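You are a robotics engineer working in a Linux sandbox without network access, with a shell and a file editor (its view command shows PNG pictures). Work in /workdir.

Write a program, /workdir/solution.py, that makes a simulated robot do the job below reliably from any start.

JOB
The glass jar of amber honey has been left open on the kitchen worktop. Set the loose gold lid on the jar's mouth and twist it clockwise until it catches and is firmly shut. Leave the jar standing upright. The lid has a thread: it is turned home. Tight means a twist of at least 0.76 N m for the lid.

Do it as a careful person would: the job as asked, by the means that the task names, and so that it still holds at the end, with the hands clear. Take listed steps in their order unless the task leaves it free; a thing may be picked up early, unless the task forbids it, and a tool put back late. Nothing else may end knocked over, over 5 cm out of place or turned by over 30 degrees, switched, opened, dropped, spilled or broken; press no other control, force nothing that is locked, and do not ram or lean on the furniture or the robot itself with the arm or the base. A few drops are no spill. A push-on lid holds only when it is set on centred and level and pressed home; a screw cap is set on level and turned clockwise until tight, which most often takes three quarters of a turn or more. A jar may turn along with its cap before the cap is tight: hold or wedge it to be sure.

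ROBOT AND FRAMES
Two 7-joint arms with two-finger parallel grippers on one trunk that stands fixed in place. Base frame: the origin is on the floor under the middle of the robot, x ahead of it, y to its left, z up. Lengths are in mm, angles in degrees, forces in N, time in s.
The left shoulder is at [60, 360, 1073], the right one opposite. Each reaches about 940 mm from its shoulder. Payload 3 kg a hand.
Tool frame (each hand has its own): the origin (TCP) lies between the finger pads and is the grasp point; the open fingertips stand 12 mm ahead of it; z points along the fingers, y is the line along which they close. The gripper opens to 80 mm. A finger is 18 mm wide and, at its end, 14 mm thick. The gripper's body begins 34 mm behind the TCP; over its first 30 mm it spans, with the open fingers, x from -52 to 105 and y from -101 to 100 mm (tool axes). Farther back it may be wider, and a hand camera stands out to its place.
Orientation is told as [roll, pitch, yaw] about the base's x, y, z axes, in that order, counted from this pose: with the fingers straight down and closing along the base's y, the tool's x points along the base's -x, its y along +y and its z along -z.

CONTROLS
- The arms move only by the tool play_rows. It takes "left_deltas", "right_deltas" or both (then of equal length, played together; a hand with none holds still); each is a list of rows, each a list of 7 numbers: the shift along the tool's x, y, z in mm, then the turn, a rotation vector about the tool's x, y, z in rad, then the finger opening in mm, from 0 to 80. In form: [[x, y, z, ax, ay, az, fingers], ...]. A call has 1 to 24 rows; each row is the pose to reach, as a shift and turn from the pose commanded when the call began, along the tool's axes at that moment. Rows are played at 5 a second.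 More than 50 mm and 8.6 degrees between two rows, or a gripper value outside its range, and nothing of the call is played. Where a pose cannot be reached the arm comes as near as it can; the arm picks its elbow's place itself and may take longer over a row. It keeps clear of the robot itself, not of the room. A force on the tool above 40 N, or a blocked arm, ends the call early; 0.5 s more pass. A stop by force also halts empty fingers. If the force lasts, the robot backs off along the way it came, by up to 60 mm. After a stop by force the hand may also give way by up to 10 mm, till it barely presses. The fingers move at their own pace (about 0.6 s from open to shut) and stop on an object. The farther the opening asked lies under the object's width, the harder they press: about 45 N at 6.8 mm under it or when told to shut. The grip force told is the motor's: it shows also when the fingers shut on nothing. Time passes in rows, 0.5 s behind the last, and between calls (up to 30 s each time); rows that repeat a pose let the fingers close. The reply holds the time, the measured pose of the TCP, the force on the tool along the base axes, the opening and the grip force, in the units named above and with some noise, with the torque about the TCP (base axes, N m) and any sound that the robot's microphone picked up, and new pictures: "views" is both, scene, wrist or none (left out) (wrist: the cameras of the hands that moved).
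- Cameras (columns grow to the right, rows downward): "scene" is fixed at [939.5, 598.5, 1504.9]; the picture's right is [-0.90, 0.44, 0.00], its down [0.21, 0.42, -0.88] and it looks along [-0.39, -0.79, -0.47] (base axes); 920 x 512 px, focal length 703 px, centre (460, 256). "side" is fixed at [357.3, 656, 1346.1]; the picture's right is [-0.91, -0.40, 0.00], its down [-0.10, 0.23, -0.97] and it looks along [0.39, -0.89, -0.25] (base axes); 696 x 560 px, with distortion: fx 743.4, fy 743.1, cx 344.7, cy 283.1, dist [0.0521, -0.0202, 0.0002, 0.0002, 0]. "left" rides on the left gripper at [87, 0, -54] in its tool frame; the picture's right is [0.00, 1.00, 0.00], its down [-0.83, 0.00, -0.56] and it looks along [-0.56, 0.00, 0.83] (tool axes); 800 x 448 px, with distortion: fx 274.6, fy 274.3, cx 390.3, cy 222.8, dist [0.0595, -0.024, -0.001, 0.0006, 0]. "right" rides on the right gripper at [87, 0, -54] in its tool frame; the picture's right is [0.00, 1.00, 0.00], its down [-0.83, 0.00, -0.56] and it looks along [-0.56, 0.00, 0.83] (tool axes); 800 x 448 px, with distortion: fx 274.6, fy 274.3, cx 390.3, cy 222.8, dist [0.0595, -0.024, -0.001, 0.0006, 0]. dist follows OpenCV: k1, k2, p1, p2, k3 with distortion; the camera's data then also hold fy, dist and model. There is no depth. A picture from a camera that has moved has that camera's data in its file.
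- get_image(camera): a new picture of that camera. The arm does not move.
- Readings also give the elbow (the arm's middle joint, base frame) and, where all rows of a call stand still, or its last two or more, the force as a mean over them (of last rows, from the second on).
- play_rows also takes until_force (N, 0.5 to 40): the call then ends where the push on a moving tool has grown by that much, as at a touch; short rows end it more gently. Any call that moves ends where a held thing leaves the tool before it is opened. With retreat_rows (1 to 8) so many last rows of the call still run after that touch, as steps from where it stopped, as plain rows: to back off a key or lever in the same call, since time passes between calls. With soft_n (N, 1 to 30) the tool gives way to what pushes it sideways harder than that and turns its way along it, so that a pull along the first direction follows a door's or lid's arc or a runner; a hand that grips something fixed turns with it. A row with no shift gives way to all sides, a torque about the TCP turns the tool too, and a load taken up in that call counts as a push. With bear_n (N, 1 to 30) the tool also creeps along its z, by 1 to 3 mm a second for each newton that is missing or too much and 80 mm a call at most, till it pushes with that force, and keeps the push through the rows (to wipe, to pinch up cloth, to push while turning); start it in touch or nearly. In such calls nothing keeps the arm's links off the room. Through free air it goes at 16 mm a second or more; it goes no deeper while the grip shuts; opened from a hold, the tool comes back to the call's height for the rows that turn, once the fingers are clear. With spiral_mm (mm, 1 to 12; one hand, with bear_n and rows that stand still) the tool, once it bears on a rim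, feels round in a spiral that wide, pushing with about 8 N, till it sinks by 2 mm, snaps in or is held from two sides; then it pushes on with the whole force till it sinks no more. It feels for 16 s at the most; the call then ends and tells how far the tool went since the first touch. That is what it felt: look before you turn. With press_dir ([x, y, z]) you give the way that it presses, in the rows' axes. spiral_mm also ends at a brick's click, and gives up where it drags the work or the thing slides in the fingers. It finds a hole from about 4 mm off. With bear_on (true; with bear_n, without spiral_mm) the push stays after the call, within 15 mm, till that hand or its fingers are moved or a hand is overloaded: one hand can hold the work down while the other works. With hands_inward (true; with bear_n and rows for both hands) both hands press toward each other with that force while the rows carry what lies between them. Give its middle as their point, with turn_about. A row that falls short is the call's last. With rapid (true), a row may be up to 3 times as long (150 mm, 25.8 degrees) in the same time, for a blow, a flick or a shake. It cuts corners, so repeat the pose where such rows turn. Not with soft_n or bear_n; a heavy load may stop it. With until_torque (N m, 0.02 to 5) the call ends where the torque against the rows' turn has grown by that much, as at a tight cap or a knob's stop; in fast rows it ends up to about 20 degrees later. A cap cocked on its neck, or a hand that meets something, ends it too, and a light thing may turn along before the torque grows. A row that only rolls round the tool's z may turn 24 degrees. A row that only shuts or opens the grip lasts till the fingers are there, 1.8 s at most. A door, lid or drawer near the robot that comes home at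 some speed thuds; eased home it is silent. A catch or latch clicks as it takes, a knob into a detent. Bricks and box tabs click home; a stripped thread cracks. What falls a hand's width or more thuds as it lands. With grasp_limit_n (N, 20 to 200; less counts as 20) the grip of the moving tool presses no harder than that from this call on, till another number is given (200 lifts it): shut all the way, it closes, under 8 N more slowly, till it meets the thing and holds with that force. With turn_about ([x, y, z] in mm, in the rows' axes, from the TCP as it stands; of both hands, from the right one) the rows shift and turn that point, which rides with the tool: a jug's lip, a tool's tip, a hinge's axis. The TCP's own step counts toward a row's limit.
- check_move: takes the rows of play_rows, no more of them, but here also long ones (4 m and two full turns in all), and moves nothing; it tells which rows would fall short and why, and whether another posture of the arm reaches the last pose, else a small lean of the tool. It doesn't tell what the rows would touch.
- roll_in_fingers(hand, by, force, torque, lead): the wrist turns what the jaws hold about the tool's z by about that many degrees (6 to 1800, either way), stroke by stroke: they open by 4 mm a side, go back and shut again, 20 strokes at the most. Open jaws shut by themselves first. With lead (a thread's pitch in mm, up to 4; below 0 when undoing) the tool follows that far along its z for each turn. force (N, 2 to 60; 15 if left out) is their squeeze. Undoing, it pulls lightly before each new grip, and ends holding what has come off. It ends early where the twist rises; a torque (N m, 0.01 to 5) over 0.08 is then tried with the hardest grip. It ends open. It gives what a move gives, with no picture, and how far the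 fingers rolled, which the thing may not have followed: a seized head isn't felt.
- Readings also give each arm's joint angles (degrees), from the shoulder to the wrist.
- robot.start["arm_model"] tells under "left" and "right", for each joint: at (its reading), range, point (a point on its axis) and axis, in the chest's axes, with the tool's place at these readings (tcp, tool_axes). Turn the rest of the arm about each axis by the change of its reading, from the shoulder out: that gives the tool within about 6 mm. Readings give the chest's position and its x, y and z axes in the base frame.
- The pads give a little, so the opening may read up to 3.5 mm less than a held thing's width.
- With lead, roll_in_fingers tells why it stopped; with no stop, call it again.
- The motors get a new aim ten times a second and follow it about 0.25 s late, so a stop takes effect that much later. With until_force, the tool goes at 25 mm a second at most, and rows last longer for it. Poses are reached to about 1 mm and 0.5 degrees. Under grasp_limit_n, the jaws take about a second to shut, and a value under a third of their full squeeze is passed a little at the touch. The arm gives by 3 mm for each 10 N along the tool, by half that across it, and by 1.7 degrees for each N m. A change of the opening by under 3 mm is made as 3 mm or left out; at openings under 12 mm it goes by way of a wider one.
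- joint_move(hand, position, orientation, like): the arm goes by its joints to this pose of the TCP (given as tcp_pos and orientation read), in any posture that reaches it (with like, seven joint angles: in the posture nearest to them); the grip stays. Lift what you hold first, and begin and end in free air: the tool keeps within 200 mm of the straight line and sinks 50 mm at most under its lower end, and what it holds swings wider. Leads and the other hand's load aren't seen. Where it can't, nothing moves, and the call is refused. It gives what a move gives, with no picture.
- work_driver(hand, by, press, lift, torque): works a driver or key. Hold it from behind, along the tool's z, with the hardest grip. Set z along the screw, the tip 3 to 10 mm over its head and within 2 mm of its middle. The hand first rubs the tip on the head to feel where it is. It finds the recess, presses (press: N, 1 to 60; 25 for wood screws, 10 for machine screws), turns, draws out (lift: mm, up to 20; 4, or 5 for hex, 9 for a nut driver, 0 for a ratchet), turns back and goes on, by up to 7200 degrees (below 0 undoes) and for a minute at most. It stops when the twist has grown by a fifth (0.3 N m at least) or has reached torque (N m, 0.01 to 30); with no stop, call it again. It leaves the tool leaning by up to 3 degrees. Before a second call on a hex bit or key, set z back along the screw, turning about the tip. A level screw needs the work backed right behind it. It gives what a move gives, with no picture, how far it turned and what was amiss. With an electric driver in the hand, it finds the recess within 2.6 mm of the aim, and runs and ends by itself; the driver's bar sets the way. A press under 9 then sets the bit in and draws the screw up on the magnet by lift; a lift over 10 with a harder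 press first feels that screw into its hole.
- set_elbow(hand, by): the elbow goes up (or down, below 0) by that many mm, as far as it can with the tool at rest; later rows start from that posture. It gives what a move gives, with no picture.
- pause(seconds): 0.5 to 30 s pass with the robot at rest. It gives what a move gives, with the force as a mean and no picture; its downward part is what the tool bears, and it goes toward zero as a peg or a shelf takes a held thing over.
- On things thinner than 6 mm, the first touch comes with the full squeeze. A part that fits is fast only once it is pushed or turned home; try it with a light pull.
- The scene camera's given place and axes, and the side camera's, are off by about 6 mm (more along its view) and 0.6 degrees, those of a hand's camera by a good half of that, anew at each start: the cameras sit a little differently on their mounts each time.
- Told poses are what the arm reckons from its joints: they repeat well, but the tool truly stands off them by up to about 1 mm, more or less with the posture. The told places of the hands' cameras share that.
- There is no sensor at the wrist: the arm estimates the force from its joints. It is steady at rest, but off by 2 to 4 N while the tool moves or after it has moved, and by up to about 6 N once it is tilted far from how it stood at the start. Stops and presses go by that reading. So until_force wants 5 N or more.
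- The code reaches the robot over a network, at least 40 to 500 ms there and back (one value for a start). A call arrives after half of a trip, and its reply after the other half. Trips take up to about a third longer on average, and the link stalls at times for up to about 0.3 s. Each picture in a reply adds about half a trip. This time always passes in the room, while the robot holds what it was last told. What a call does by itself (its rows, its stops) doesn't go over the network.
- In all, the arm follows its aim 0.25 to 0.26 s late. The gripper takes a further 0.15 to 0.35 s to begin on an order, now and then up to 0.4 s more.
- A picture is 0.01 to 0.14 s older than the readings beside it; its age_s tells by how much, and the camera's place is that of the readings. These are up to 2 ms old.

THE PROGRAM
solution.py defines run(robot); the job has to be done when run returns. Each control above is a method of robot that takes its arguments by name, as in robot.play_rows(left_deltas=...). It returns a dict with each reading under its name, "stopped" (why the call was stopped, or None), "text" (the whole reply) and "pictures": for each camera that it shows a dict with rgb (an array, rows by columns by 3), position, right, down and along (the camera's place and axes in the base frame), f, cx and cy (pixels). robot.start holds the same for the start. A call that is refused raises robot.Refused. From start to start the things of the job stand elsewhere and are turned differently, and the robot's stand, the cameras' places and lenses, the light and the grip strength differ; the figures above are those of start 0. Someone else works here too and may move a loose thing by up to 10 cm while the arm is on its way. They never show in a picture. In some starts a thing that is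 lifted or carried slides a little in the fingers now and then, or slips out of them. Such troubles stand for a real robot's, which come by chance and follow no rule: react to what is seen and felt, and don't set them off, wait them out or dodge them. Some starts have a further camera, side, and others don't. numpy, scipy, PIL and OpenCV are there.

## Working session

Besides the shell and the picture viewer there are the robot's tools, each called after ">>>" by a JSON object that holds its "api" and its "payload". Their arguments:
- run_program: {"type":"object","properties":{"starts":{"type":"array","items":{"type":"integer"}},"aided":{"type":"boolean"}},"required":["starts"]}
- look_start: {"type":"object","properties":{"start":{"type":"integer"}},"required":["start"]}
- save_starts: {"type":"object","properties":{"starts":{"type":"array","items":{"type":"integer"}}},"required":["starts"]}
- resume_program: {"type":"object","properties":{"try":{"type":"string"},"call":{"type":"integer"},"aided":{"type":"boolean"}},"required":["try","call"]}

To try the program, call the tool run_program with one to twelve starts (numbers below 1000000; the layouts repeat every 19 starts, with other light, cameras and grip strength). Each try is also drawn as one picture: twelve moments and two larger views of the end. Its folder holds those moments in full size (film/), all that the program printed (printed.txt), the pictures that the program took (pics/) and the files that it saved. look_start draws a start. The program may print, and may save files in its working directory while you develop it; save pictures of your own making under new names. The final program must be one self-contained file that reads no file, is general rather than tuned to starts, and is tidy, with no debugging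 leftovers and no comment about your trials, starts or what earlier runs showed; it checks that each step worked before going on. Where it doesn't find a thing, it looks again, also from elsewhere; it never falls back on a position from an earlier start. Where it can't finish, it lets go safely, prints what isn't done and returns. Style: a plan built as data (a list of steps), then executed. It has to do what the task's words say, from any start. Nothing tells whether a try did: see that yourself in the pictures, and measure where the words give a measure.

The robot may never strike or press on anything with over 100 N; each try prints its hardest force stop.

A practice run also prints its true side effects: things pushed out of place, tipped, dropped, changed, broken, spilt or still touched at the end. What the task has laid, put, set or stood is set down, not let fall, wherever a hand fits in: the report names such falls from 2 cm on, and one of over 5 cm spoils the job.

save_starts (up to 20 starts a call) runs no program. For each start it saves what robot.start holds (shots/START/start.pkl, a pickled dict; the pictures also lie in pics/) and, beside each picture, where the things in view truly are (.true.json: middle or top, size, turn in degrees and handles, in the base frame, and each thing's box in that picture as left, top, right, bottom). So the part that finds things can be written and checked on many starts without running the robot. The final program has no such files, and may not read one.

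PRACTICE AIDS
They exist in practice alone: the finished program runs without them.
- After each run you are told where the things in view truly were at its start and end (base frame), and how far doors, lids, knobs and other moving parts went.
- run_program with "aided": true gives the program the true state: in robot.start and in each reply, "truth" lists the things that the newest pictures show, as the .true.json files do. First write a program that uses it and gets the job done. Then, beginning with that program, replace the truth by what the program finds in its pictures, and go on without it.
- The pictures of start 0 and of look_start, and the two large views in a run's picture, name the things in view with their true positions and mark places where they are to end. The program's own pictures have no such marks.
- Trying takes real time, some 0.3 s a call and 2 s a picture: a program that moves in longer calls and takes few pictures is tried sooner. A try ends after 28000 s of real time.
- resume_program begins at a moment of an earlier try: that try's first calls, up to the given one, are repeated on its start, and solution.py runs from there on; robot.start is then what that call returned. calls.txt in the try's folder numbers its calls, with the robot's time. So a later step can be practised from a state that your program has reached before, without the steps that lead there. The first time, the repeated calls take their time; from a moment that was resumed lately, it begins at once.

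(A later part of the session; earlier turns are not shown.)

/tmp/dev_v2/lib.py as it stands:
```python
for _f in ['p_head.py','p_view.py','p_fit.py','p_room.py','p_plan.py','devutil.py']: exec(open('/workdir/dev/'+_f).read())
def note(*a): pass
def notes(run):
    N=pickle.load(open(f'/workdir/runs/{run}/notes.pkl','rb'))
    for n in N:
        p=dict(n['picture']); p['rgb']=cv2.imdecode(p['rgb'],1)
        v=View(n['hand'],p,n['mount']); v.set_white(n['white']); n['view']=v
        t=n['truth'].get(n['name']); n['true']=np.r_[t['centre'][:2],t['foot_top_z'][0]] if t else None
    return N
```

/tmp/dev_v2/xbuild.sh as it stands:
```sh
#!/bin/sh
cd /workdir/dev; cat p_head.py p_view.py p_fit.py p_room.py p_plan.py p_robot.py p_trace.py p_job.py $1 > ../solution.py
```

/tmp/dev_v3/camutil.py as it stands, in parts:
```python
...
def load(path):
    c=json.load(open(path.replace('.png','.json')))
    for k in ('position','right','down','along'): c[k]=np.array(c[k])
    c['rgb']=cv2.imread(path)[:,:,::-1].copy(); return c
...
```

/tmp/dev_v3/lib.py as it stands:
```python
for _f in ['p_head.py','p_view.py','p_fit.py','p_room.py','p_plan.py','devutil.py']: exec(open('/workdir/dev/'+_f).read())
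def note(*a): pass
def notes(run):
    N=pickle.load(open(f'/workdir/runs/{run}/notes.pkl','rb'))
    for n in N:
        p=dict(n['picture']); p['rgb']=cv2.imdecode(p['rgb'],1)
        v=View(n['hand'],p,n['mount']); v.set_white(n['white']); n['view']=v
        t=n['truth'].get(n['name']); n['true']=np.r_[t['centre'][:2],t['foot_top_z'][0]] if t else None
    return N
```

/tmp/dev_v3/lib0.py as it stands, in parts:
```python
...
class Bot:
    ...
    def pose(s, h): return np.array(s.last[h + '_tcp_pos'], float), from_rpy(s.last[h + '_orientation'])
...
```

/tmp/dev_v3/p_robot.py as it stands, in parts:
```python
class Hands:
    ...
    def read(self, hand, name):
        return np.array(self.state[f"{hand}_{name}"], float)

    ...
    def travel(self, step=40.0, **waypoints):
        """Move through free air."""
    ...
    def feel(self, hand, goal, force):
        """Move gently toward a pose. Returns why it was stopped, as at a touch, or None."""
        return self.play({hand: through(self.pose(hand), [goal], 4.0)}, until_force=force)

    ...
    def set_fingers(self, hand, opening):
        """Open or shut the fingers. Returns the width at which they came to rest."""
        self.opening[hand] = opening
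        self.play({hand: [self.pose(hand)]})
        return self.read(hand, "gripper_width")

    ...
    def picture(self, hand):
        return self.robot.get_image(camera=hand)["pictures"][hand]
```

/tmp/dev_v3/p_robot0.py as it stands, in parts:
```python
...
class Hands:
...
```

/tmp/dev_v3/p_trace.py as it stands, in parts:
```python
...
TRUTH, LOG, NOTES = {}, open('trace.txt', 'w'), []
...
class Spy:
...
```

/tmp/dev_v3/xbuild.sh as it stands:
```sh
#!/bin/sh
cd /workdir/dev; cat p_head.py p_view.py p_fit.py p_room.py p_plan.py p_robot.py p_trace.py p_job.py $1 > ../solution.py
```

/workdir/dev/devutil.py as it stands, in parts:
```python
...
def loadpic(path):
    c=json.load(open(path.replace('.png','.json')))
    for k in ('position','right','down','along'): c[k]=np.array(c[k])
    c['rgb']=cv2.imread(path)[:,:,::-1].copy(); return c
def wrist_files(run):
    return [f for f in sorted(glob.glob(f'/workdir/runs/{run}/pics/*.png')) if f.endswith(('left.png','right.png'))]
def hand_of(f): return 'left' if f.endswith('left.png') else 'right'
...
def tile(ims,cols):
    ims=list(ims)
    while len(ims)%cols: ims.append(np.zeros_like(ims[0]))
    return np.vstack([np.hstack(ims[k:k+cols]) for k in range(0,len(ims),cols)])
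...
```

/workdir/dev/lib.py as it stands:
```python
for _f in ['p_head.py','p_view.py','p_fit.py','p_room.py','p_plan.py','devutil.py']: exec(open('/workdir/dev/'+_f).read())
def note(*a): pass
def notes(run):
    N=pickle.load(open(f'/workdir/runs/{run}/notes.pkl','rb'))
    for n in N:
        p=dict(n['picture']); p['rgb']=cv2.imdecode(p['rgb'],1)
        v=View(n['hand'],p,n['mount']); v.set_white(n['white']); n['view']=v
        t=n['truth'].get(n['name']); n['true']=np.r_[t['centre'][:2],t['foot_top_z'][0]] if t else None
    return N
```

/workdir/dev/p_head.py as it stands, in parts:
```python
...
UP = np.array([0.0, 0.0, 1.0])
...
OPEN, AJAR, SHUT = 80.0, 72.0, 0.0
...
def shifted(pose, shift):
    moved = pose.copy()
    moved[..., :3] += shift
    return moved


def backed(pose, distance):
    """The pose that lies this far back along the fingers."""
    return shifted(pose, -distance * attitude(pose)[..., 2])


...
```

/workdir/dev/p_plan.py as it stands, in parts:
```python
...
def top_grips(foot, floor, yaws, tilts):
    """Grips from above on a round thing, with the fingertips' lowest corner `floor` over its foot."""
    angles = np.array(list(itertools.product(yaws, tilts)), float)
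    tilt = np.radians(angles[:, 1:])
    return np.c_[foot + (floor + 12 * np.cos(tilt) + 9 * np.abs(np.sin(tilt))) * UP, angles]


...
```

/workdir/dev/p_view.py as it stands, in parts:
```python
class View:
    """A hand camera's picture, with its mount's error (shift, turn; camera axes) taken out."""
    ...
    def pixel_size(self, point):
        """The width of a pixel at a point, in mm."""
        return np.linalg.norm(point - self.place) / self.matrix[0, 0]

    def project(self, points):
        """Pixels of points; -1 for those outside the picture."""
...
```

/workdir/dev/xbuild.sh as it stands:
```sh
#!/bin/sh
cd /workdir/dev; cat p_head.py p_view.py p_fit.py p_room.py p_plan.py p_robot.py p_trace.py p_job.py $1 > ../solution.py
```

```bash
cd /workdir/dev; grep -n -E 'SEE|==|Could|stopped|TEXT| w [0-6]' ../runs/027_start7/trace.txt | cut -c1-330 | sed -e 's/ E \[.*J \[[^]]*\]//' -e 's/Tz [^w]*w/w/' | head -70; cat ../runs/027_start7/calls.txt | sed -n 20,75p | cut -c1-200
```

```text
1:== take the hands clear
2:== survey the worktop
14:== find the jar and the lid
15:  SEE find jar [ 704.9 -182.5  909.4] sure 0.66 err [-0.1 -1.5 -0.6] tilt 0 yaw -12.0 jaryaw -12.0 axis [0. 0.] rel 
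16:  SEE find lid [767.9  36.6 909.4] sure 0.88 err [-0.1 -3.4 -0.6] tilt 0 yaw 90.0 jaryaw -12.0 axis [0. 0.] rel 
17:== choose where to work
19:== bring the lid within reach of the left hand
20:== bring the jar within reach of both hands
22:  SEE see jar [ 704.7 -182.1  909.4] sure 0.79 err [-0.3 -1.1 -0.6] tilt 0 yaw -12.0 jaryaw -12.0 axis [0. 0.] rel [-0.2  0.3  0. ]
24:    49.2 right [ 704.5 -182.6 1004.9   -0.2   -0.1] err [ 0.1  0.   0.   0.1 -0.1] F [ 0.4 -0.1  0.7] w 52.2 46.2 
25:    52.7 right [ 646.8  -73.5 1021.9    0.2    0. ] err [ 1.8 -3.5 -0.5  0.2  0. ] F [1.4 0.8 0.2] w 5.8 0.0 stopped in row 14 (right hand): the held thing left the tool; the commanded pose is now th
26:Could not bring the jar within reach of both hands: the move was stopped: stopped in row 14 (right hand): the held thing left the tool; the commanded pose is now the measured one
27:== take the hands clear
30:== survey the worktop
43:== find the jar and the lid
44:  SEE find jar [ 662.5 -102.5  908.9] sure 0.68 err [ 0.5 -0.5 -1.1] tilt 0 yaw -13.0 jaryaw -13.0 axis [0. 0.] rel 
45:  SEE find lid [769.5  36.9 908.9] sure 0.89 err [ 1.5 -3.1 -1.1] tilt 0 yaw 90.0 jaryaw -13.0 axis [0. 0.] rel 
46:== choose where to work
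48:== bring the lid within reach of the left hand
49:== bring the jar within reach of both hands
50:== hold the jar
53:  SEE see jar [ 661.6 -102.   908.9] sure 0.73 err [-0.4 -0.  -1.1] tilt 0 yaw -13.0 jaryaw -13.0 axis [0. 0.] rel [-0.9  0.5  0. ]
55:  SEE see jar [ 662.1 -102.7  908.9] sure 0.6 err [ 0.1 -0.7 -1.1] tilt 0 yaw -13.0 jaryaw -13.0 axis [0. 0.] rel [-0.3 -0.3  0. ]
57:  SEE see jar's [ 662.4 -102.7  909.7] sure 0.9 err [ 0.4 -0.7 -0.3] tilt 0 yaw -13.0 jaryaw -13.0 axis [0. 0.] rel [0.3 0.  0.8]
59:   117.1 right [ 662.  -107.6  960.3  -95.   -81.9] err [-0.2  0.   0.3  0.  -0. ] F [ 1.9 -1.9  2.5] w 68.8 46.0 
60:  SEE see jar's [ 662.4 -103.4  909.6] sure 0.93 err [ 0.4 -1.4 -0.4] tilt 0 yaw -13.0 jaryaw -13.0 axis [0. 0.] rel [-0.1 -0.6 -0.2]
61:== bring the lid over the jar
63:  SEE see lid [767.8  40.6 908.9] sure 0.83 err [-0.2  0.6 -1.1] tilt 0 yaw 90.0 jaryaw -13.0 axis [0. 0.] rel [ 98.9 137.4  -0.6]
65:   128.5 left  [767.9  40.8 927.  -14.8  22.1] err [0.  0.  0.5 0.  0.2] F [-0.9  0.4  1.8] w 57.6 46.1 
66:   130.4 left  [ 767.9   40.8 1024.8  -14.8   22. ] err [ 99.  137.7 -10.2  55.2  -0.1] F [-0.5  0.   0. ] w 5.4 0.1 stopped in row 5 (left hand): the held thing left the tool; the commanded pose is now the 
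67:Could not bring the lid over the jar: the move was stopped: stopped in row 5 (left hand): the held thing left the tool; the commanded pose is now the measured one
68:== take the hands clear
74:== survey the worktop
88:== find the jar and the lid
89:  SEE find jar [ 661.9 -102.8  909.1] sure 0.69 err [-0.1 -0.8 -0.9] tilt 0 yaw -13.0 jaryaw -13.0 axis [0. 0.] rel 
90:  SEE find lid [792.5  28.8 909.1] sure 0.93 err [ 2.5 -1.2 -0.9] tilt 0 yaw 72.0 jaryaw -13.0 axis [0. 0.] rel 
91:== choose where to work
93:== bring the lid within reach of the left hand
94:== bring the jar within reach of both hands
95:== hold the jar
98:  SEE see jar [ 660.9 -102.7  909.1] sure 0.75 err [-1.1 -0.7 -0.9] tilt 0 yaw -13.0 jaryaw -13.0 axis [0. 0.] rel [-1.   0.1  0. ]
100:  SEE see jar [ 662.2 -102.1  909.1] sure 0.58 err [ 0.2 -0.1 -0.9] tilt 0 yaw -13.0 jaryaw -13.0 axis [0. 0.] rel [0.3 0.7 0. ]
102:  SEE see jar's [ 662.2 -103.   909.9] sure 0.92 err [ 0.2 -1.  -0.1] tilt 0 yaw -13.0 jaryaw -13.0 axis [0. 0.] rel [-0.  -1.   0.8]
104:   205.1 right [ 661.8 -108.4  960.4  -94.9  -82.2] err [ 0.  -0.1  0.2  0.  -0. ] F [ 1.9 -3.   1.1] w 68.8 45.4 
105:  SEE see jar's [ 662.2 -103.8  910.1] sure 0.93 err [ 0.2 -1.8  0.1] tilt 0 yaw -13.0 jaryaw -13.0 axis [0. 0.] rel [-0.  -0.8  0.2]
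106:== bring the lid over the jar
108:  SEE see lid [790.5  30.4 909.1] sure 0.84 err [ 0.5  0.4 -0.9] tilt 0 yaw 72.0 jaryaw -13.0 axis [0. 0.] rel [128.3 134.3  -1. ]
110:   217.0 left  [789.7  30.3 925.9   0.3  22.1] err [ 0.1 -0.3 -0.4  0.4  0. ] F [-0.5  0.1  1.9] w 58.0 45.9 
111:   222.0 left  [ 661.9 -103.  1034.6  -70.1   22.1] err [-0.3  0.8  0.7 -0.1  0. ] F [-1.  -1.6  2.2] w 58.0 46.2 
112:== set the lid on the mouth
113:  SEE see lid [ 661.6 -104.1 1018.3] sure 0.97 err [-0.4 -1.1 -0.7] tilt 0 yaw 2.0 jaryaw -13.0 axis [-0.   0.3] rel [ -0.5  -0.2 108.2]
114:   224.5 left  [ 663.  -103.1 1025.3  -70.1   22.1] err [ 0.6 -0.3 -0.1  0.   0. ] F [-1.4 -1.1  1.7] w 58.0 45.4 
115:  SEE see lid [ 662.7 -104.  1008.8] sure 0.92 err [-0.3 -1.  -0.2] tilt 0 yaw 2.0 jaryaw -13.0 axis [0.1 1.4] rel [ 0.5 -0.2 98.6]
116:   226.6 left  [ 663.  -103.1 1025.4  -70.1   22.1] err [ 0.4 -0.2 -0.2  0.   0. ] F [-1.1 -1.3  1.9] w 58.0 45.9 
117:  SEE see lid [ 662.6 -104.2 1008.9] sure 0.91 err [-0.4 -1.2 -0.1] tilt 0 yaw 2.0 jaryaw -13.0 axis [-0.   1.5] rel [ 0.5 -0.3 98.8]
118:   228.6 left  [ 663.  -103.1 1025.4  -70.1   22.1] err [ 0.3 -0.2 -0.1  0.   0. ] F [-1.3 -1.   1.9] w 58.0 46.3 
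119:  SEE see lid [ 662.6 -104.1 1008.8] sure 0.9 err [-0.4 -1.1 -0.2] tilt 0 yaw 2.0 jaryaw -13.0 axis [0.1 1.4] rel [ 0.5 -0.2 98.7]
120:   230.5 left  [ 661.6 -102.2 1026.3  -70.1   22.2] err [-1.2  0.8  0.7 -0.   0.1] F [-0.2 -1.8  2.5] w 58.0 45.9 
121:  SEE see lid [ 661.5 -103.2 1009.8] sure 0.93 err [-0.5 -1.2 -0.2] tilt 0 yaw 2.0 jaryaw -13.0 axis [-0.6  1.2] rel [-0.6  0.6 99.7]
122:   232.6 left  [ 662.2 -102.7 1025.8  -70.1   22.1] err [ 0.3 -0.2 -0.2  0.  -0.1] F [-0.5 -0.6  1.8] w 58.0 45.7 
123:   234.6 left  [ 662.2 -102.2 1014.3  -70.2   22.1] err [ 0.   0.5  4.  -0.  -0. ] F [-1.1 -1.5  3.3] w 58.0 46.2 stopped in row 4 (left hand): the force on the tool changed by as much as was asked; the c
124:  SEE see lid [ 662.2 -102.4  996.9] sure 0.92 err [ 0.2 -0.4 -1.1] tilt 0 yaw 2.0 jaryaw -13.0 axis [0.3 0.9] rel [ 0.   1.4 86.8]
125:== see that the lid sits level
126:   236.7 left  [ 662.2 -102.2 1014.3  -70.2   22.1] err [ 0.   0.  86.2 -0.  -0. ] F [-1.2 -1.3  2.4] w 58.0 45.7 stopped in row 3 (left hand): the force on the tool changed by as much as was asked; the c
128:  SEE see lid [ 662.3 -102.6  997.1] sure 0.92 err [ 0.3 -0.6 -0.9] tilt 0 yaw 2.0 jaryaw -13.0 axis [0.2 1.2] rel [ 0.1  1.2 87. ]
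129:== turn the lid until it catches
131:   242.5 left  [ 662.8 -103.  1007.7  -49.8   22.3] err [ 0.   0.4  0.  -0.1  0.1] F [ 1.4 -0.3  3. ] w 58.0 45.3 
132:   247.0 left  [ 661.8 -103.7 1006.8 -120.    22.1] err [-0.4  0.1 -0.8 -0.   0.1] F [-3.1  3.6  5.6] w 58.0 45.3 
135:   254.8 left  [ 663.1 -103.1 1008.1  -50.    21.9] err [ 0.5  0.3 -0.2 -0.1  0. ] F [-0.6 -0.3  1.5] w 58.3 46.3 
136:   259.3 left  [ 661.9 -103.6 1007.4 -120.    21.8] err [-0.3  0.2 -0.2  0.  -0.2] F [-3.1  1.9  6.5] w 58.3 46.4 
20 42.5 s get_image
21 47.6 s play_rows
22 49.2 s play_rows
23 52.7 s play_rows
24 54.4 s play_rows
25 57.7 s play_rows
26 58.1 s get_image
27 58.7 s get_image
28 60.8 s play_rows
29 61.2 s get_image
30 61.8 s get_image
31 67.0 s play_rows
32 67.4 s get_image
33 68.0 s get_image
34 72.7 s play_rows
35 73.1 s get_image
36 73.7 s get_image
37 79.6 s play_rows
38 81.6 s play_rows
39 81.9 s get_image
40 82.5 s get_image
41 84.2 s joint_move
42 96.2 s check_move
43 96.6 s check_move
44 103.0 s play_rows
45 104.5 s play_rows
46 104.9 s get_image
47 107.1 s play_rows
48 107.5 s get_image
49 112.8 s play_rows
50 113.1 s get_image
51 115.1 s play_rows
52 117.1 s play_rows
53 117.6 s get_image
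54 121.3 s play_rows
55 121.7 s get_image
56 126.9 s play_rows
57 128.5 s play_rows
58 130.4 s play_rows
59 132.1 s play_rows
60 135.8 s play_rows
61 137.4 s play_rows
62 143.2 s play_rows
63 145.9 s play_rows
64 146.2 s get_image
65 146.8 s get_image
66 148.9 s play_rows
67 149.3 s get_image
68 149.9 s get_image
69 155.3 s play_rows
70 155.8 s get_image
71 156.3 s get_image
72 161.0 s play_rows
73 161.5 s get_image
74 162.0 s get_image
75 167.8 s play_rows
```

View /workdir/runs/027_start7/film.png

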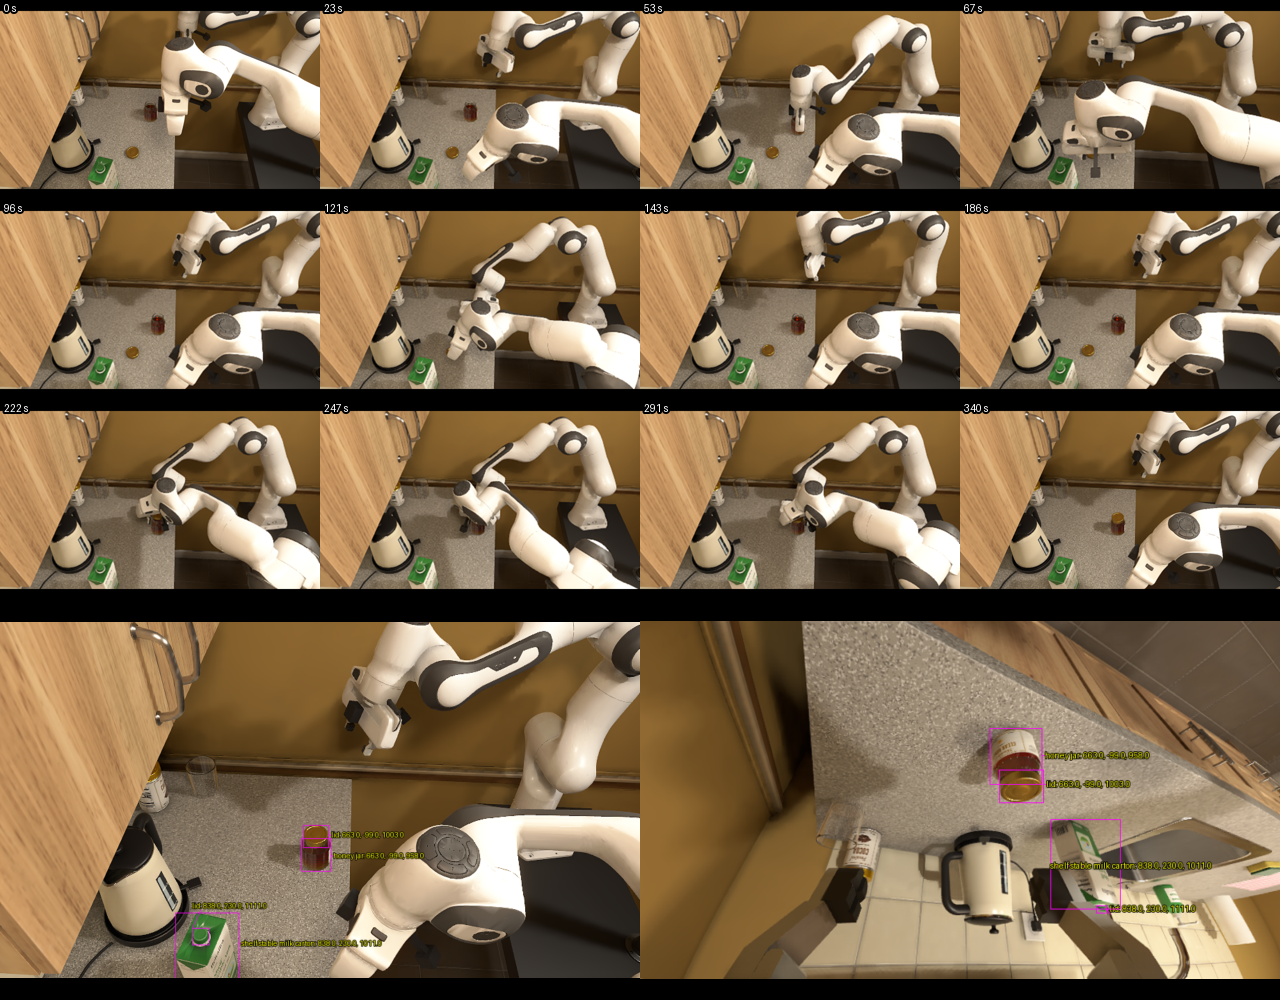

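```bash
cd /workdir/dev; cat > x_lid2.py <<'E'

def run(robot):
    r = Spy(robot); h = Hands(r)
    def lid():
        r.get_image(camera='left'); return TRUTH['lid']
    t = TRUTH.get('lid') or lid()
    home = np.r_[t['centre'][:2], 910]
    g = top_grips(home, 3, [-15], [22])[0]
    h.travel(left=[shifted(g, [-60, 0, 260]), backed(g, 80)])
    for k in range(4):
        t = lid()
        if t['tilt'] > 5 or np.linalg.norm(np.array(t['centre'])[:2] - home[:2]) > 50: break
        g = top_grips(np.r_[t['centre'][:2], 910], 3, [-15], [22])[0]
        h.travel(step=20, left=[backed(g, 50), backed(g, 10)]); h.feel('left', g, 10); h.set_fingers('left', SHUT)
        try:
            h.travel(step=25, left=[shifted(g, [0, 0, 108]), shifted(g, [-60, -70, 108]), shifted(g, [0, 0, 108]), shifted(g, 12 * UP)]); h.feel('left', shifted(g, -2 * UP), 6)
            print(k, 'kept', end='; ')
        except Setback as e:
            p = h.pose('left'); t = lid(); print(k, 'LOST', str(e)[22:40], np.round(p[:3] - g[:3]), 'lid moved', np.round(np.array(t['centre']) - g[:3])[:2], 'tilt', t['tilt'], end='; ')
        h.set_fingers('left', OPEN); h.travel(left=[backed(g, 80)])
E
./xbuild.sh x_lid2.py; python3 -c "
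print([s for s in range(300,420) if s%19 in (1,2,11,15,16)][:24])"
```

```text
[300, 301, 305, 306, 315, 319, 320, 324, 325, 334, 338, 339, 343, 344, 353, 357, 358, 362, 363, 372, 376, 377, 381, 382]
```

>>> {"api": "run_program", "payload": {"starts": [300,301,305,306,315,319,320,324,325,334,338,339], "aided": true}}

```text
start 300: the program ran to its end; ended at 59 s after 33 calls; force stops 0; side effects: none; picture: runs/028_start300/film.png
truly, at the start (base frame, mm): honey jar middle [881.0, -119.0, 958.0], turned -112.0 degrees; lid middle [838.0, 230.0, 1111.0], turned -100.0 degrees; shelf stable milk carton middle [838.0, 230.0, 1011.0], turned -100.0 degrees; lid middle [730.0, 86.0, 917.0], turned 90.0 degrees
truly, at the end (base frame, mm): honey jar middle [881.0, -119.0, 958.0], turned -112.0 degrees; lid middle [730.0, 83.0, 917.0], turned 89.0 degrees; shelf stable milk carton middle [838.0, 230.0, 1011.0], turned -100.0 degrees; lid middle [838.0, 230.0, 1111.0], turned -100.0 degrees; kettle switch middle [931.0, 12.0, 948.0], turned to 0.0 degrees (shut 0.0, open 14.0); kettle middle [1028.0, 37.0, 1024.0], turned -90.0 degrees; kettle base middle [1028.0, 68.0, 921.0], turned -90.0 degrees; kettle lid middle [1029.0, 65.0, 1125.0], turned to -0.0 degrees (shut 0.0, open 82.0)
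truly, parts that move: kettle switch turns from 0 (shut) to 14 (open) degrees: 0 at the start, 0 to 0 on the way, 0 at the end; kettle lid turns from 0 (shut) to 82 (open) degrees: -0 at the start, -0 to -0 on the way, -0 at the end
0 kept; 1 kept; 2 kept; 3 kept;

start 301: the program ran to its end; ended at 55 s after 33 calls; force stops 0; side effects: none; picture: runs/028_start301/film.png
truly, at the start (base frame, mm): honey jar middle [851.0, -103.0, 958.0], turned 118.0 degrees; lid middle [838.0, 230.0, 1111.0], turned -100.0 degrees; lid middle [730.0, 143.0, 917.0], turned 90.0 degrees; shelf stable milk carton middle [838.0, 230.0, 1011.0], turned -100.0 degrees
truly, at the end (base frame, mm): honey jar middle [851.0, -103.0, 958.0], turned 118.0 degrees; lid middle [730.0, 145.0, 917.0], turned 90.0 degrees; shelf stable milk carton middle [838.0, 230.0, 1011.0], turned -100.0 degrees; lid middle [838.0, 230.0, 1111.0], turned -100.0 degrees; kettle switch middle [931.0, 12.0, 948.0], turned to 0.0 degrees (shut 0.0, open 14.0); kettle middle [1028.0, 37.0, 1024.0], turned -90.0 degrees; kettle base middle [1028.0, 68.0, 921.0], turned -90.0 degrees; kettle lid middle [1029.0, 65.0, 1125.0], turned to -0.0 degrees (shut 0.0, open 82.0)
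truly, parts that move: kettle switch turns from 0 (shut) to 14 (open) degrees: 0 at the start, 0 to 0 on the way, 0 at the end; kettle lid turns from 0 (shut) to 82 (open) degrees: -0 at the start, -0 to -0 on the way, -0 at the end
0 kept; 1 kept; 2 kept; 3 kept;

start 305: the program ran to its end; ended at 54 s after 33 calls; force stops 0; side effects: none; picture: runs/028_start305/film.png
truly, at the start (base frame, mm): honey jar middle [726.0, -59.0, 958.0], turned -179.0 degrees; lid middle [838.0, 230.0, 1111.0], turned -100.0 degrees; shelf stable milk carton middle [838.0, 230.0, 1011.0], turned -100.0 degrees; lid middle [730.0, 106.0, 917.0], turned 90.0 degrees
truly, at the end (base frame, mm): honey jar middle [726.0, -59.0, 958.0], turned -179.0 degrees; lid middle [730.0, 105.0, 917.0], turned 86.0 degrees; shelf stable milk carton middle [838.0, 230.0, 1011.0], turned -100.0 degrees; lid middle [838.0, 230.0, 1111.0], turned -100.0 degrees; kettle switch middle [931.0, 12.0, 948.0], turned to 0.0 degrees (shut 0.0, open 14.0); kettle middle [1028.0, 37.0, 1024.0], turned -90.0 degrees; kettle base middle [1028.0, 68.0, 921.0], turned -90.0 degrees; kettle lid middle [1029.0, 65.0, 1125.0], turned to -0.0 degrees (shut 0.0, open 82.0)
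truly, parts that move: kettle switch turns from 0 (shut) to 14 (open) degrees: 0 at the start, 0 to 0 on the way, 0 at the end; kettle lid turns from 0 (shut) to 82 (open) degrees: -0 at the start, -0 to -0 on the way, -0 at the end
0 kept; 1 kept; 2 kept; 3 kept;

start 306: the program ran to its end; ended at 55 s after 33 calls; force stops 0; side effects: none; picture: runs/028_start306/film.png
truly, at the start (base frame, mm): honey jar middle [799.0, -131.0, 958.0], turned -152.0 degrees; lid middle [838.0, 180.0, 1111.0], turned -100.0 degrees; shelf stable milk carton middle [838.0, 180.0, 1011.0], turned -100.0 degrees; lid middle [730.0, 71.0, 917.0], turned 90.0 degrees
truly, at the end (base frame, mm): honey jar middle [799.0, -131.0, 958.0], turned -152.0 degrees; lid middle [730.0, 72.0, 917.0], turned 89.0 degrees; shelf stable milk carton middle [838.0, 180.0, 1011.0], turned -100.0 degrees; lid middle [838.0, 180.0, 1111.0], turned -100.0 degrees; kettle switch middle [931.0, -37.0, 948.0], turned to 0.0 degrees (shut 0.0, open 14.0); kettle middle [1028.0, -13.0, 1024.0], turned -90.0 degrees; kettle base middle [1028.0, 18.0, 921.0], turned -90.0 degrees; kettle lid middle [1028.0, 15.0, 1125.0], turned to -0.0 degrees (shut 0.0, open 82.0)
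truly, parts that move: kettle switch turns from 0 (shut) to 14 (open) degrees: 0 at the start, 0 to 0 on the way, 0 at the end; kettle lid turns from 0 (shut) to 82 (open) degrees: -0 at the start, -0 to -0 on the way, -0 at the end
0 kept; 1 kept; 2 kept; 3 kept;

start 315: the program ran to its end; ended at 14 s after 10 calls; force stops 0; side effects: none; picture: runs/028_start315/film.png
truly, at the start (base frame, mm): honey jar middle [835.0, -115.0, 958.0], turned 15.0 degrees; lid middle [838.0, 180.0, 1111.0], turned -100.0 degrees; shelf stable milk carton middle [838.0, 180.0, 1011.0], turned -100.0 degrees; lid middle [730.0, 125.0, 917.0], turned 90.0 degrees
truly, at the end (base frame, mm): honey jar middle [835.0, -115.0, 958.0], turned 15.0 degrees; lid middle [674.0, 112.0, 917.0], turned -89.0 degrees; shelf stable milk carton middle [838.0, 180.0, 1011.0], turned -100.0 degrees; lid middle [838.0, 180.0, 1111.0], turned -100.0 degrees; kettle switch middle [931.0, -38.0, 948.0], turned to 0.0 degrees (shut 0.0, open 14.0); kettle middle [1028.0, -13.0, 1024.0], turned -90.0 degrees; kettle base middle [1028.0, 18.0, 921.0], turned -90.0 degrees; kettle lid middle [1029.0, 15.0, 1125.0], turned to -0.0 degrees (shut 0.0, open 82.0); kettle cord middle [1135.0, 236.0, 956.0]
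truly, parts that move: kettle switch turns from 0 (shut) to 14 (open) degrees: 0 at the start, 0 to 0 on the way, 0 at the end; kettle lid turns from 0 (shut) to 82 (open) degrees: -0 at the start, -0 to -0 on the way, -0 at the end
0 LOST stopped in row 11  [-36. -42. 109.] lid moved [-56. -13.] tilt 180;

start 319: the program ran to its end; ended at 63 s after 33 calls; force stops 0; side effects: none; picture: runs/028_start319/film.png
truly, at the start (base frame, mm): honey jar middle [881.0, -119.0, 958.0], turned -112.0 degrees; lid middle [838.0, 230.0, 1111.0], turned -100.0 degrees; lid middle [730.0, 86.0, 917.0], turned 90.0 degrees; shelf stable milk carton middle [838.0, 230.0, 1011.0], turned -100.0 degrees
truly, at the end (base frame, mm): honey jar middle [881.0, -119.0, 958.0], turned -112.0 degrees; lid middle [730.0, 88.0, 917.0], turned 88.0 degrees; shelf stable milk carton middle [838.0, 230.0, 1011.0], turned -100.0 degrees; lid middle [838.0, 230.0, 1111.0], turned -100.0 degrees; kettle switch middle [931.0, 12.0, 948.0], turned to 0.0 degrees (shut 0.0, open 14.0); kettle middle [1028.0, 37.0, 1024.0], turned -90.0 degrees; kettle base middle [1028.0, 68.0, 921.0], turned -90.0 degrees; kettle lid middle [1029.0, 65.0, 1125.0], turned to -0.0 degrees (shut 0.0, open 82.0)
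truly, parts that move: kettle switch turns from 0 (shut) to 14 (open) degrees: 0 at the start, 0 to 0 on the way, 0 at the end; kettle lid turns from 0 (shut) to 82 (open) degrees: -0 at the start, -0 to -0 on the way, -0 at the end
0 kept; 1 kept; 2 kept; 3 kept;

start 320: the program ran to its end; ended at 55 s after 33 calls; force stops 0; side effects: none; picture: runs/028_start320/film.png
truly, at the start (base frame, mm): honey jar middle [851.0, -103.0, 958.0], turned 118.0 degrees; lid middle [838.0, 230.0, 1111.0], turned -100.0 degrees; lid middle [730.0, 143.0, 917.0], turned 90.0 degrees; shelf stable milk carton middle [838.0, 230.0, 1011.0], turned -100.0 degrees; tumbler middle [950.0, -227.0, 956.0], turned 90.0 degrees
truly, at the end (base frame, mm): honey jar middle [851.0, -103.0, 958.0], turned 118.0 degrees; lid middle [731.0, 143.0, 917.0], turned 90.0 degrees; shelf stable milk carton middle [838.0, 230.0, 1011.0], turned -100.0 degrees; lid middle [838.0, 230.0, 1111.0], turned -100.0 degrees; kettle switch middle [931.0, 12.0, 948.0], turned to 0.0 degrees (shut 0.0, open 14.0); kettle middle [1028.0, 37.0, 1024.0], turned -90.0 degrees; kettle base middle [1028.0, 68.0, 921.0], turned -90.0 degrees; kettle lid middle [1029.0, 65.0, 1125.0], turned to -0.0 degrees (shut 0.0, open 82.0); tumbler middle [950.0, -227.0, 956.0], turned 90.0 degrees
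truly, parts that move: kettle switch turns from 0 (shut) to 14 (open) degrees: 0 at the start, 0 to 0 on the way, 0 at the end; kettle lid turns from 0 (shut) to 82 (open) degrees: -0 at the start, -0 to -0 on the way, -0 at the end
0 kept; 1 kept; 2 kept; 3 kept;

start 324: the program ran to its end; ended at 61 s after 33 calls; force stops 0; side effects: none; picture: runs/028_start324/film.png
truly, at the start (base frame, mm): honey jar middle [726.0, -59.0, 958.0], turned -179.0 degrees; lid middle [838.0, 230.0, 1111.0], turned -100.0 degrees; shelf stable milk carton middle [838.0, 230.0, 1011.0], turned -100.0 degrees; lid middle [730.0, 106.0, 917.0], turned 90.0 degrees
truly, at the end (base frame, mm): honey jar middle [726.0, -59.0, 958.0], turned -179.0 degrees; lid middle [729.0, 102.0, 917.0], turned 89.0 degrees; shelf stable milk carton middle [838.0, 230.0, 1011.0], turned -100.0 degrees; lid middle [838.0, 230.0, 1111.0], turned -100.0 degrees; kettle switch middle [931.0, 12.0, 948.0], turned to 0.0 degrees (shut 0.0, open 14.0); kettle middle [1028.0, 37.0, 1024.0], turned -90.0 degrees; kettle base middle [1028.0, 68.0, 921.0], turned -90.0 degrees; kettle lid middle [1029.0, 65.0, 1125.0], turned to -0.0 degrees (shut 0.0, open 82.0)
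truly, parts that move: kettle switch turns from 0 (shut) to 14 (open) degrees: 0 at the start, 0 to 0 on the way, 0 at the end; kettle lid turns from 0 (shut) to 82 (open) degrees: -0 at the start, -0 to -0 on the way, -0 at the end
0 kept; 1 kept; 2 kept; 3 kept;

start 325: the program ran to its end; ended at 55 s after 33 calls; force stops 0; side effects: none; picture: runs/028_start325/film.png
truly, at the start (base frame, mm): honey jar middle [799.0, -131.0, 958.0], turned -152.0 degrees; lid middle [838.0, 180.0, 1111.0], turned -100.0 degrees; shelf stable milk carton middle [838.0, 180.0, 1011.0], turned -100.0 degrees; lid middle [730.0, 71.0, 917.0], turned 90.0 degrees
truly, at the end (base frame, mm): honey jar middle [799.0, -131.0, 958.0], turned -152.0 degrees; lid middle [732.0, 74.0, 917.0], turned 90.0 degrees; shelf stable milk carton middle [838.0, 180.0, 1011.0], turned -100.0 degrees; lid middle [838.0, 180.0, 1111.0], turned -100.0 degrees; kettle switch middle [931.0, -37.0, 948.0], turned to 0.0 degrees (shut 0.0, open 14.0); kettle middle [1028.0, -13.0, 1024.0], turned -90.0 degrees; kettle base middle [1028.0, 18.0, 921.0], turned -90.0 degrees; kettle lid middle [1028.0, 15.0, 1125.0], turned to -0.0 degrees (shut 0.0, open 82.0)
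truly, parts that move: kettle switch turns from 0 (shut) to 14 (open) degrees: 0 at the start, 0 to 0 on the way, 0 at the end; kettle lid turns from 0 (shut) to 82 (open) degrees: -0 at the start, -0 to -0 on the way, -0 at the end
0 kept; 1 kept; 2 kept; 3 kept;

start 334: the program ran to its end; ended at 62 s after 33 calls; force stops 0; side effects: none; picture: runs/028_start334/film.png
truly, at the start (base frame, mm): honey jar middle [835.0, -115.0, 958.0], turned 15.0 degrees; lid middle [838.0, 180.0, 1111.0], turned -100.0 degrees; lid middle [730.0, 125.0, 917.0], turned 90.0 degrees
truly, at the end (base frame, mm): honey jar middle [835.0, -115.0, 958.0], turned 15.0 degrees; lid middle [727.0, 121.0, 917.0], turned 89.0 degrees; shelf stable milk carton middle [838.0, 180.0, 1011.0], turned -100.0 degrees; lid middle [838.0, 180.0, 1111.0], turned -100.0 degrees; kettle switch middle [931.0, -38.0, 948.0], turned to 0.0 degrees (shut 0.0, open 14.0); kettle middle [1028.0, -13.0, 1024.0], turned -90.0 degrees; kettle base middle [1028.0, 18.0, 921.0], turned -90.0 degrees; kettle lid middle [1029.0, 15.0, 1125.0], turned to -0.0 degrees (shut 0.0, open 82.0)
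truly, parts that move: kettle switch turns from 0 (shut) to 14 (open) degrees: 0 at the start, 0 to 0 on the way, 0 at the end; kettle lid turns from 0 (shut) to 82 (open) degrees: -0 at the start, -0 to -0 on the way, -0 at the end
0 kept; 1 kept; 2 kept; 3 kept;

start 338: the program ran to its end; ended at 13 s after 10 calls; force stops 0; side effects: none; picture: runs/028_start338/film.png
truly, at the start (base frame, mm): honey jar middle [881.0, -119.0, 958.0], turned -112.0 degrees; lid middle [838.0, 230.0, 1111.0], turned -100.0 degrees; shelf stable milk carton middle [838.0, 230.0, 1011.0], turned -100.0 degrees; lid middle [730.0, 86.0, 917.0], turned 90.0 degrees
truly, at the end (base frame, mm): honey jar middle [881.0, -119.0, 958.0], turned -112.0 degrees; lid middle [611.0, 56.0, 917.0], turned 62.0 degrees; shelf stable milk carton middle [838.0, 230.0, 1011.0], turned -100.0 degrees; lid middle [838.0, 230.0, 1111.0], turned -100.0 degrees; kettle switch middle [931.0, 12.0, 948.0], turned to 0.0 degrees (shut 0.0, open 14.0); kettle middle [1028.0, 37.0, 1024.0], turned -90.0 degrees; kettle base middle [1028.0, 68.0, 921.0], turned -90.0 degrees; kettle lid middle [1029.0, 65.0, 1125.0], turned to -0.0 degrees (shut 0.0, open 82.0)
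truly, parts that move: kettle switch turns from 0 (shut) to 14 (open) degrees: 0 at the start, 0 to 0 on the way, 0 at the end; kettle lid turns from 0 (shut) to 82 (open) degrees: -0 at the start, -0 to -0 on the way, -0 at the end
0 LOST stopped in row 11  [-44. -51. 108.] lid moved [-119.  -30.] tilt 180;

start 339: the program ran to its end; ended at 59 s after 33 calls; force stops 0; side effects: none; picture: runs/028_start339/film.png
truly, at the start (base frame, mm): honey jar middle [851.0, -103.0, 958.0], turned 118.0 degrees; lid middle [838.0, 230.0, 1111.0], turned -100.0 degrees; lid middle [730.0, 143.0, 917.0], turned 90.0 degrees; shelf stable milk carton middle [838.0, 230.0, 1011.0], turned -100.0 degrees
truly, at the end (base frame, mm): honey jar middle [851.0, -103.0, 958.0], turned 118.0 degrees; lid middle [728.0, 140.0, 917.0], turned 89.0 degrees; shelf stable milk carton middle [838.0, 230.0, 1011.0], turned -100.0 degrees; lid middle [838.0, 230.0, 1111.0], turned -100.0 degrees; kettle switch middle [931.0, 12.0, 948.0], turned to 0.0 degrees (shut 0.0, open 14.0); kettle middle [1028.0, 37.0, 1024.0], turned -90.0 degrees; kettle base middle [1028.0, 68.0, 921.0], turned -90.0 degrees; kettle lid middle [1029.0, 65.0, 1125.0], turned to -0.0 degrees (shut 0.0, open 82.0)
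truly, parts that move: kettle switch turns from 0 (shut) to 14 (open) degrees: 0 at the start, 0 to 0 on the way, 0 at the end; kettle lid turns from 0 (shut) to 82 (open) degrees: -0 at the start, -0 to -0 on the way, -0 at the end
0 kept; 1 kept; 2 kept; 3 kept;
```

```bash
cd /workdir/dev; cat > t30.py <<'E'
exec(open('lib.py').read())
def crop(v,foot,size=240):
    c=v.project(foot[None]+[0,0,7])[0]; s=size/(95/v.pixel_size(foot))
    M=np.array([[s,0,size/2-s*c[0]],[0,s,size/2-s*c[1]]])
    return cv2.warpAffine(v.picture['rgb'][:,:,::-1],M,(size,size),flags=cv2.INTER_CUBIC)
ims=[]
F=wrist_files('026_start13'); print(len(F))
for f in F[-10:-5]: ims.append(crop(View(hand_of(f),loadpic(f),np.zeros(6)),np.array([652,-167,910.])))
for f in F[:5]: ims.append(crop(View(hand_of(f),loadpic(f),np.zeros(6)),np.array([680,90,910.])))
for run,p in (('028_start315',[674,112,910.]),('028_start338',[611,56,910.])):
    f=wrist_files(run)[-1]; ims.append(crop(View('left',loadpic(f),np.zeros(6)),np.array(p)))
for run,p in (('028_start315',[730,125,910.]),('028_start338',[730,86,910.]),('028_start300',[730,86,910.])):
    f=wrist_files(run)[0]; ims.append(crop(View('left',loadpic(f),np.zeros(6)),np.array(p)))
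cv2.imwrite('a.png',tile(ims,5))
E
python3 t30.py; python3 -c "
import pickle;s=pickle.load(open('/workdir/shots/0/start.pkl','rb'));print(s['arm_model']['left']['range'],s['arm_model']['right']['range'])"
```

```text
89
[[-164.0, 164.0], [-99.0, 99.0], [-164.0, 164.0], [6.0, 174.0], [-164.0, 164.0], [-33.0, 179.0], [-209.0, 119.0]] [[-164.0, 164.0], [-99.0, 99.0], [-164.0, 164.0], [6.0, 174.0], [-164.0, 164.0], [-33.0, 179.0], [-209.0, 119.0]]
```

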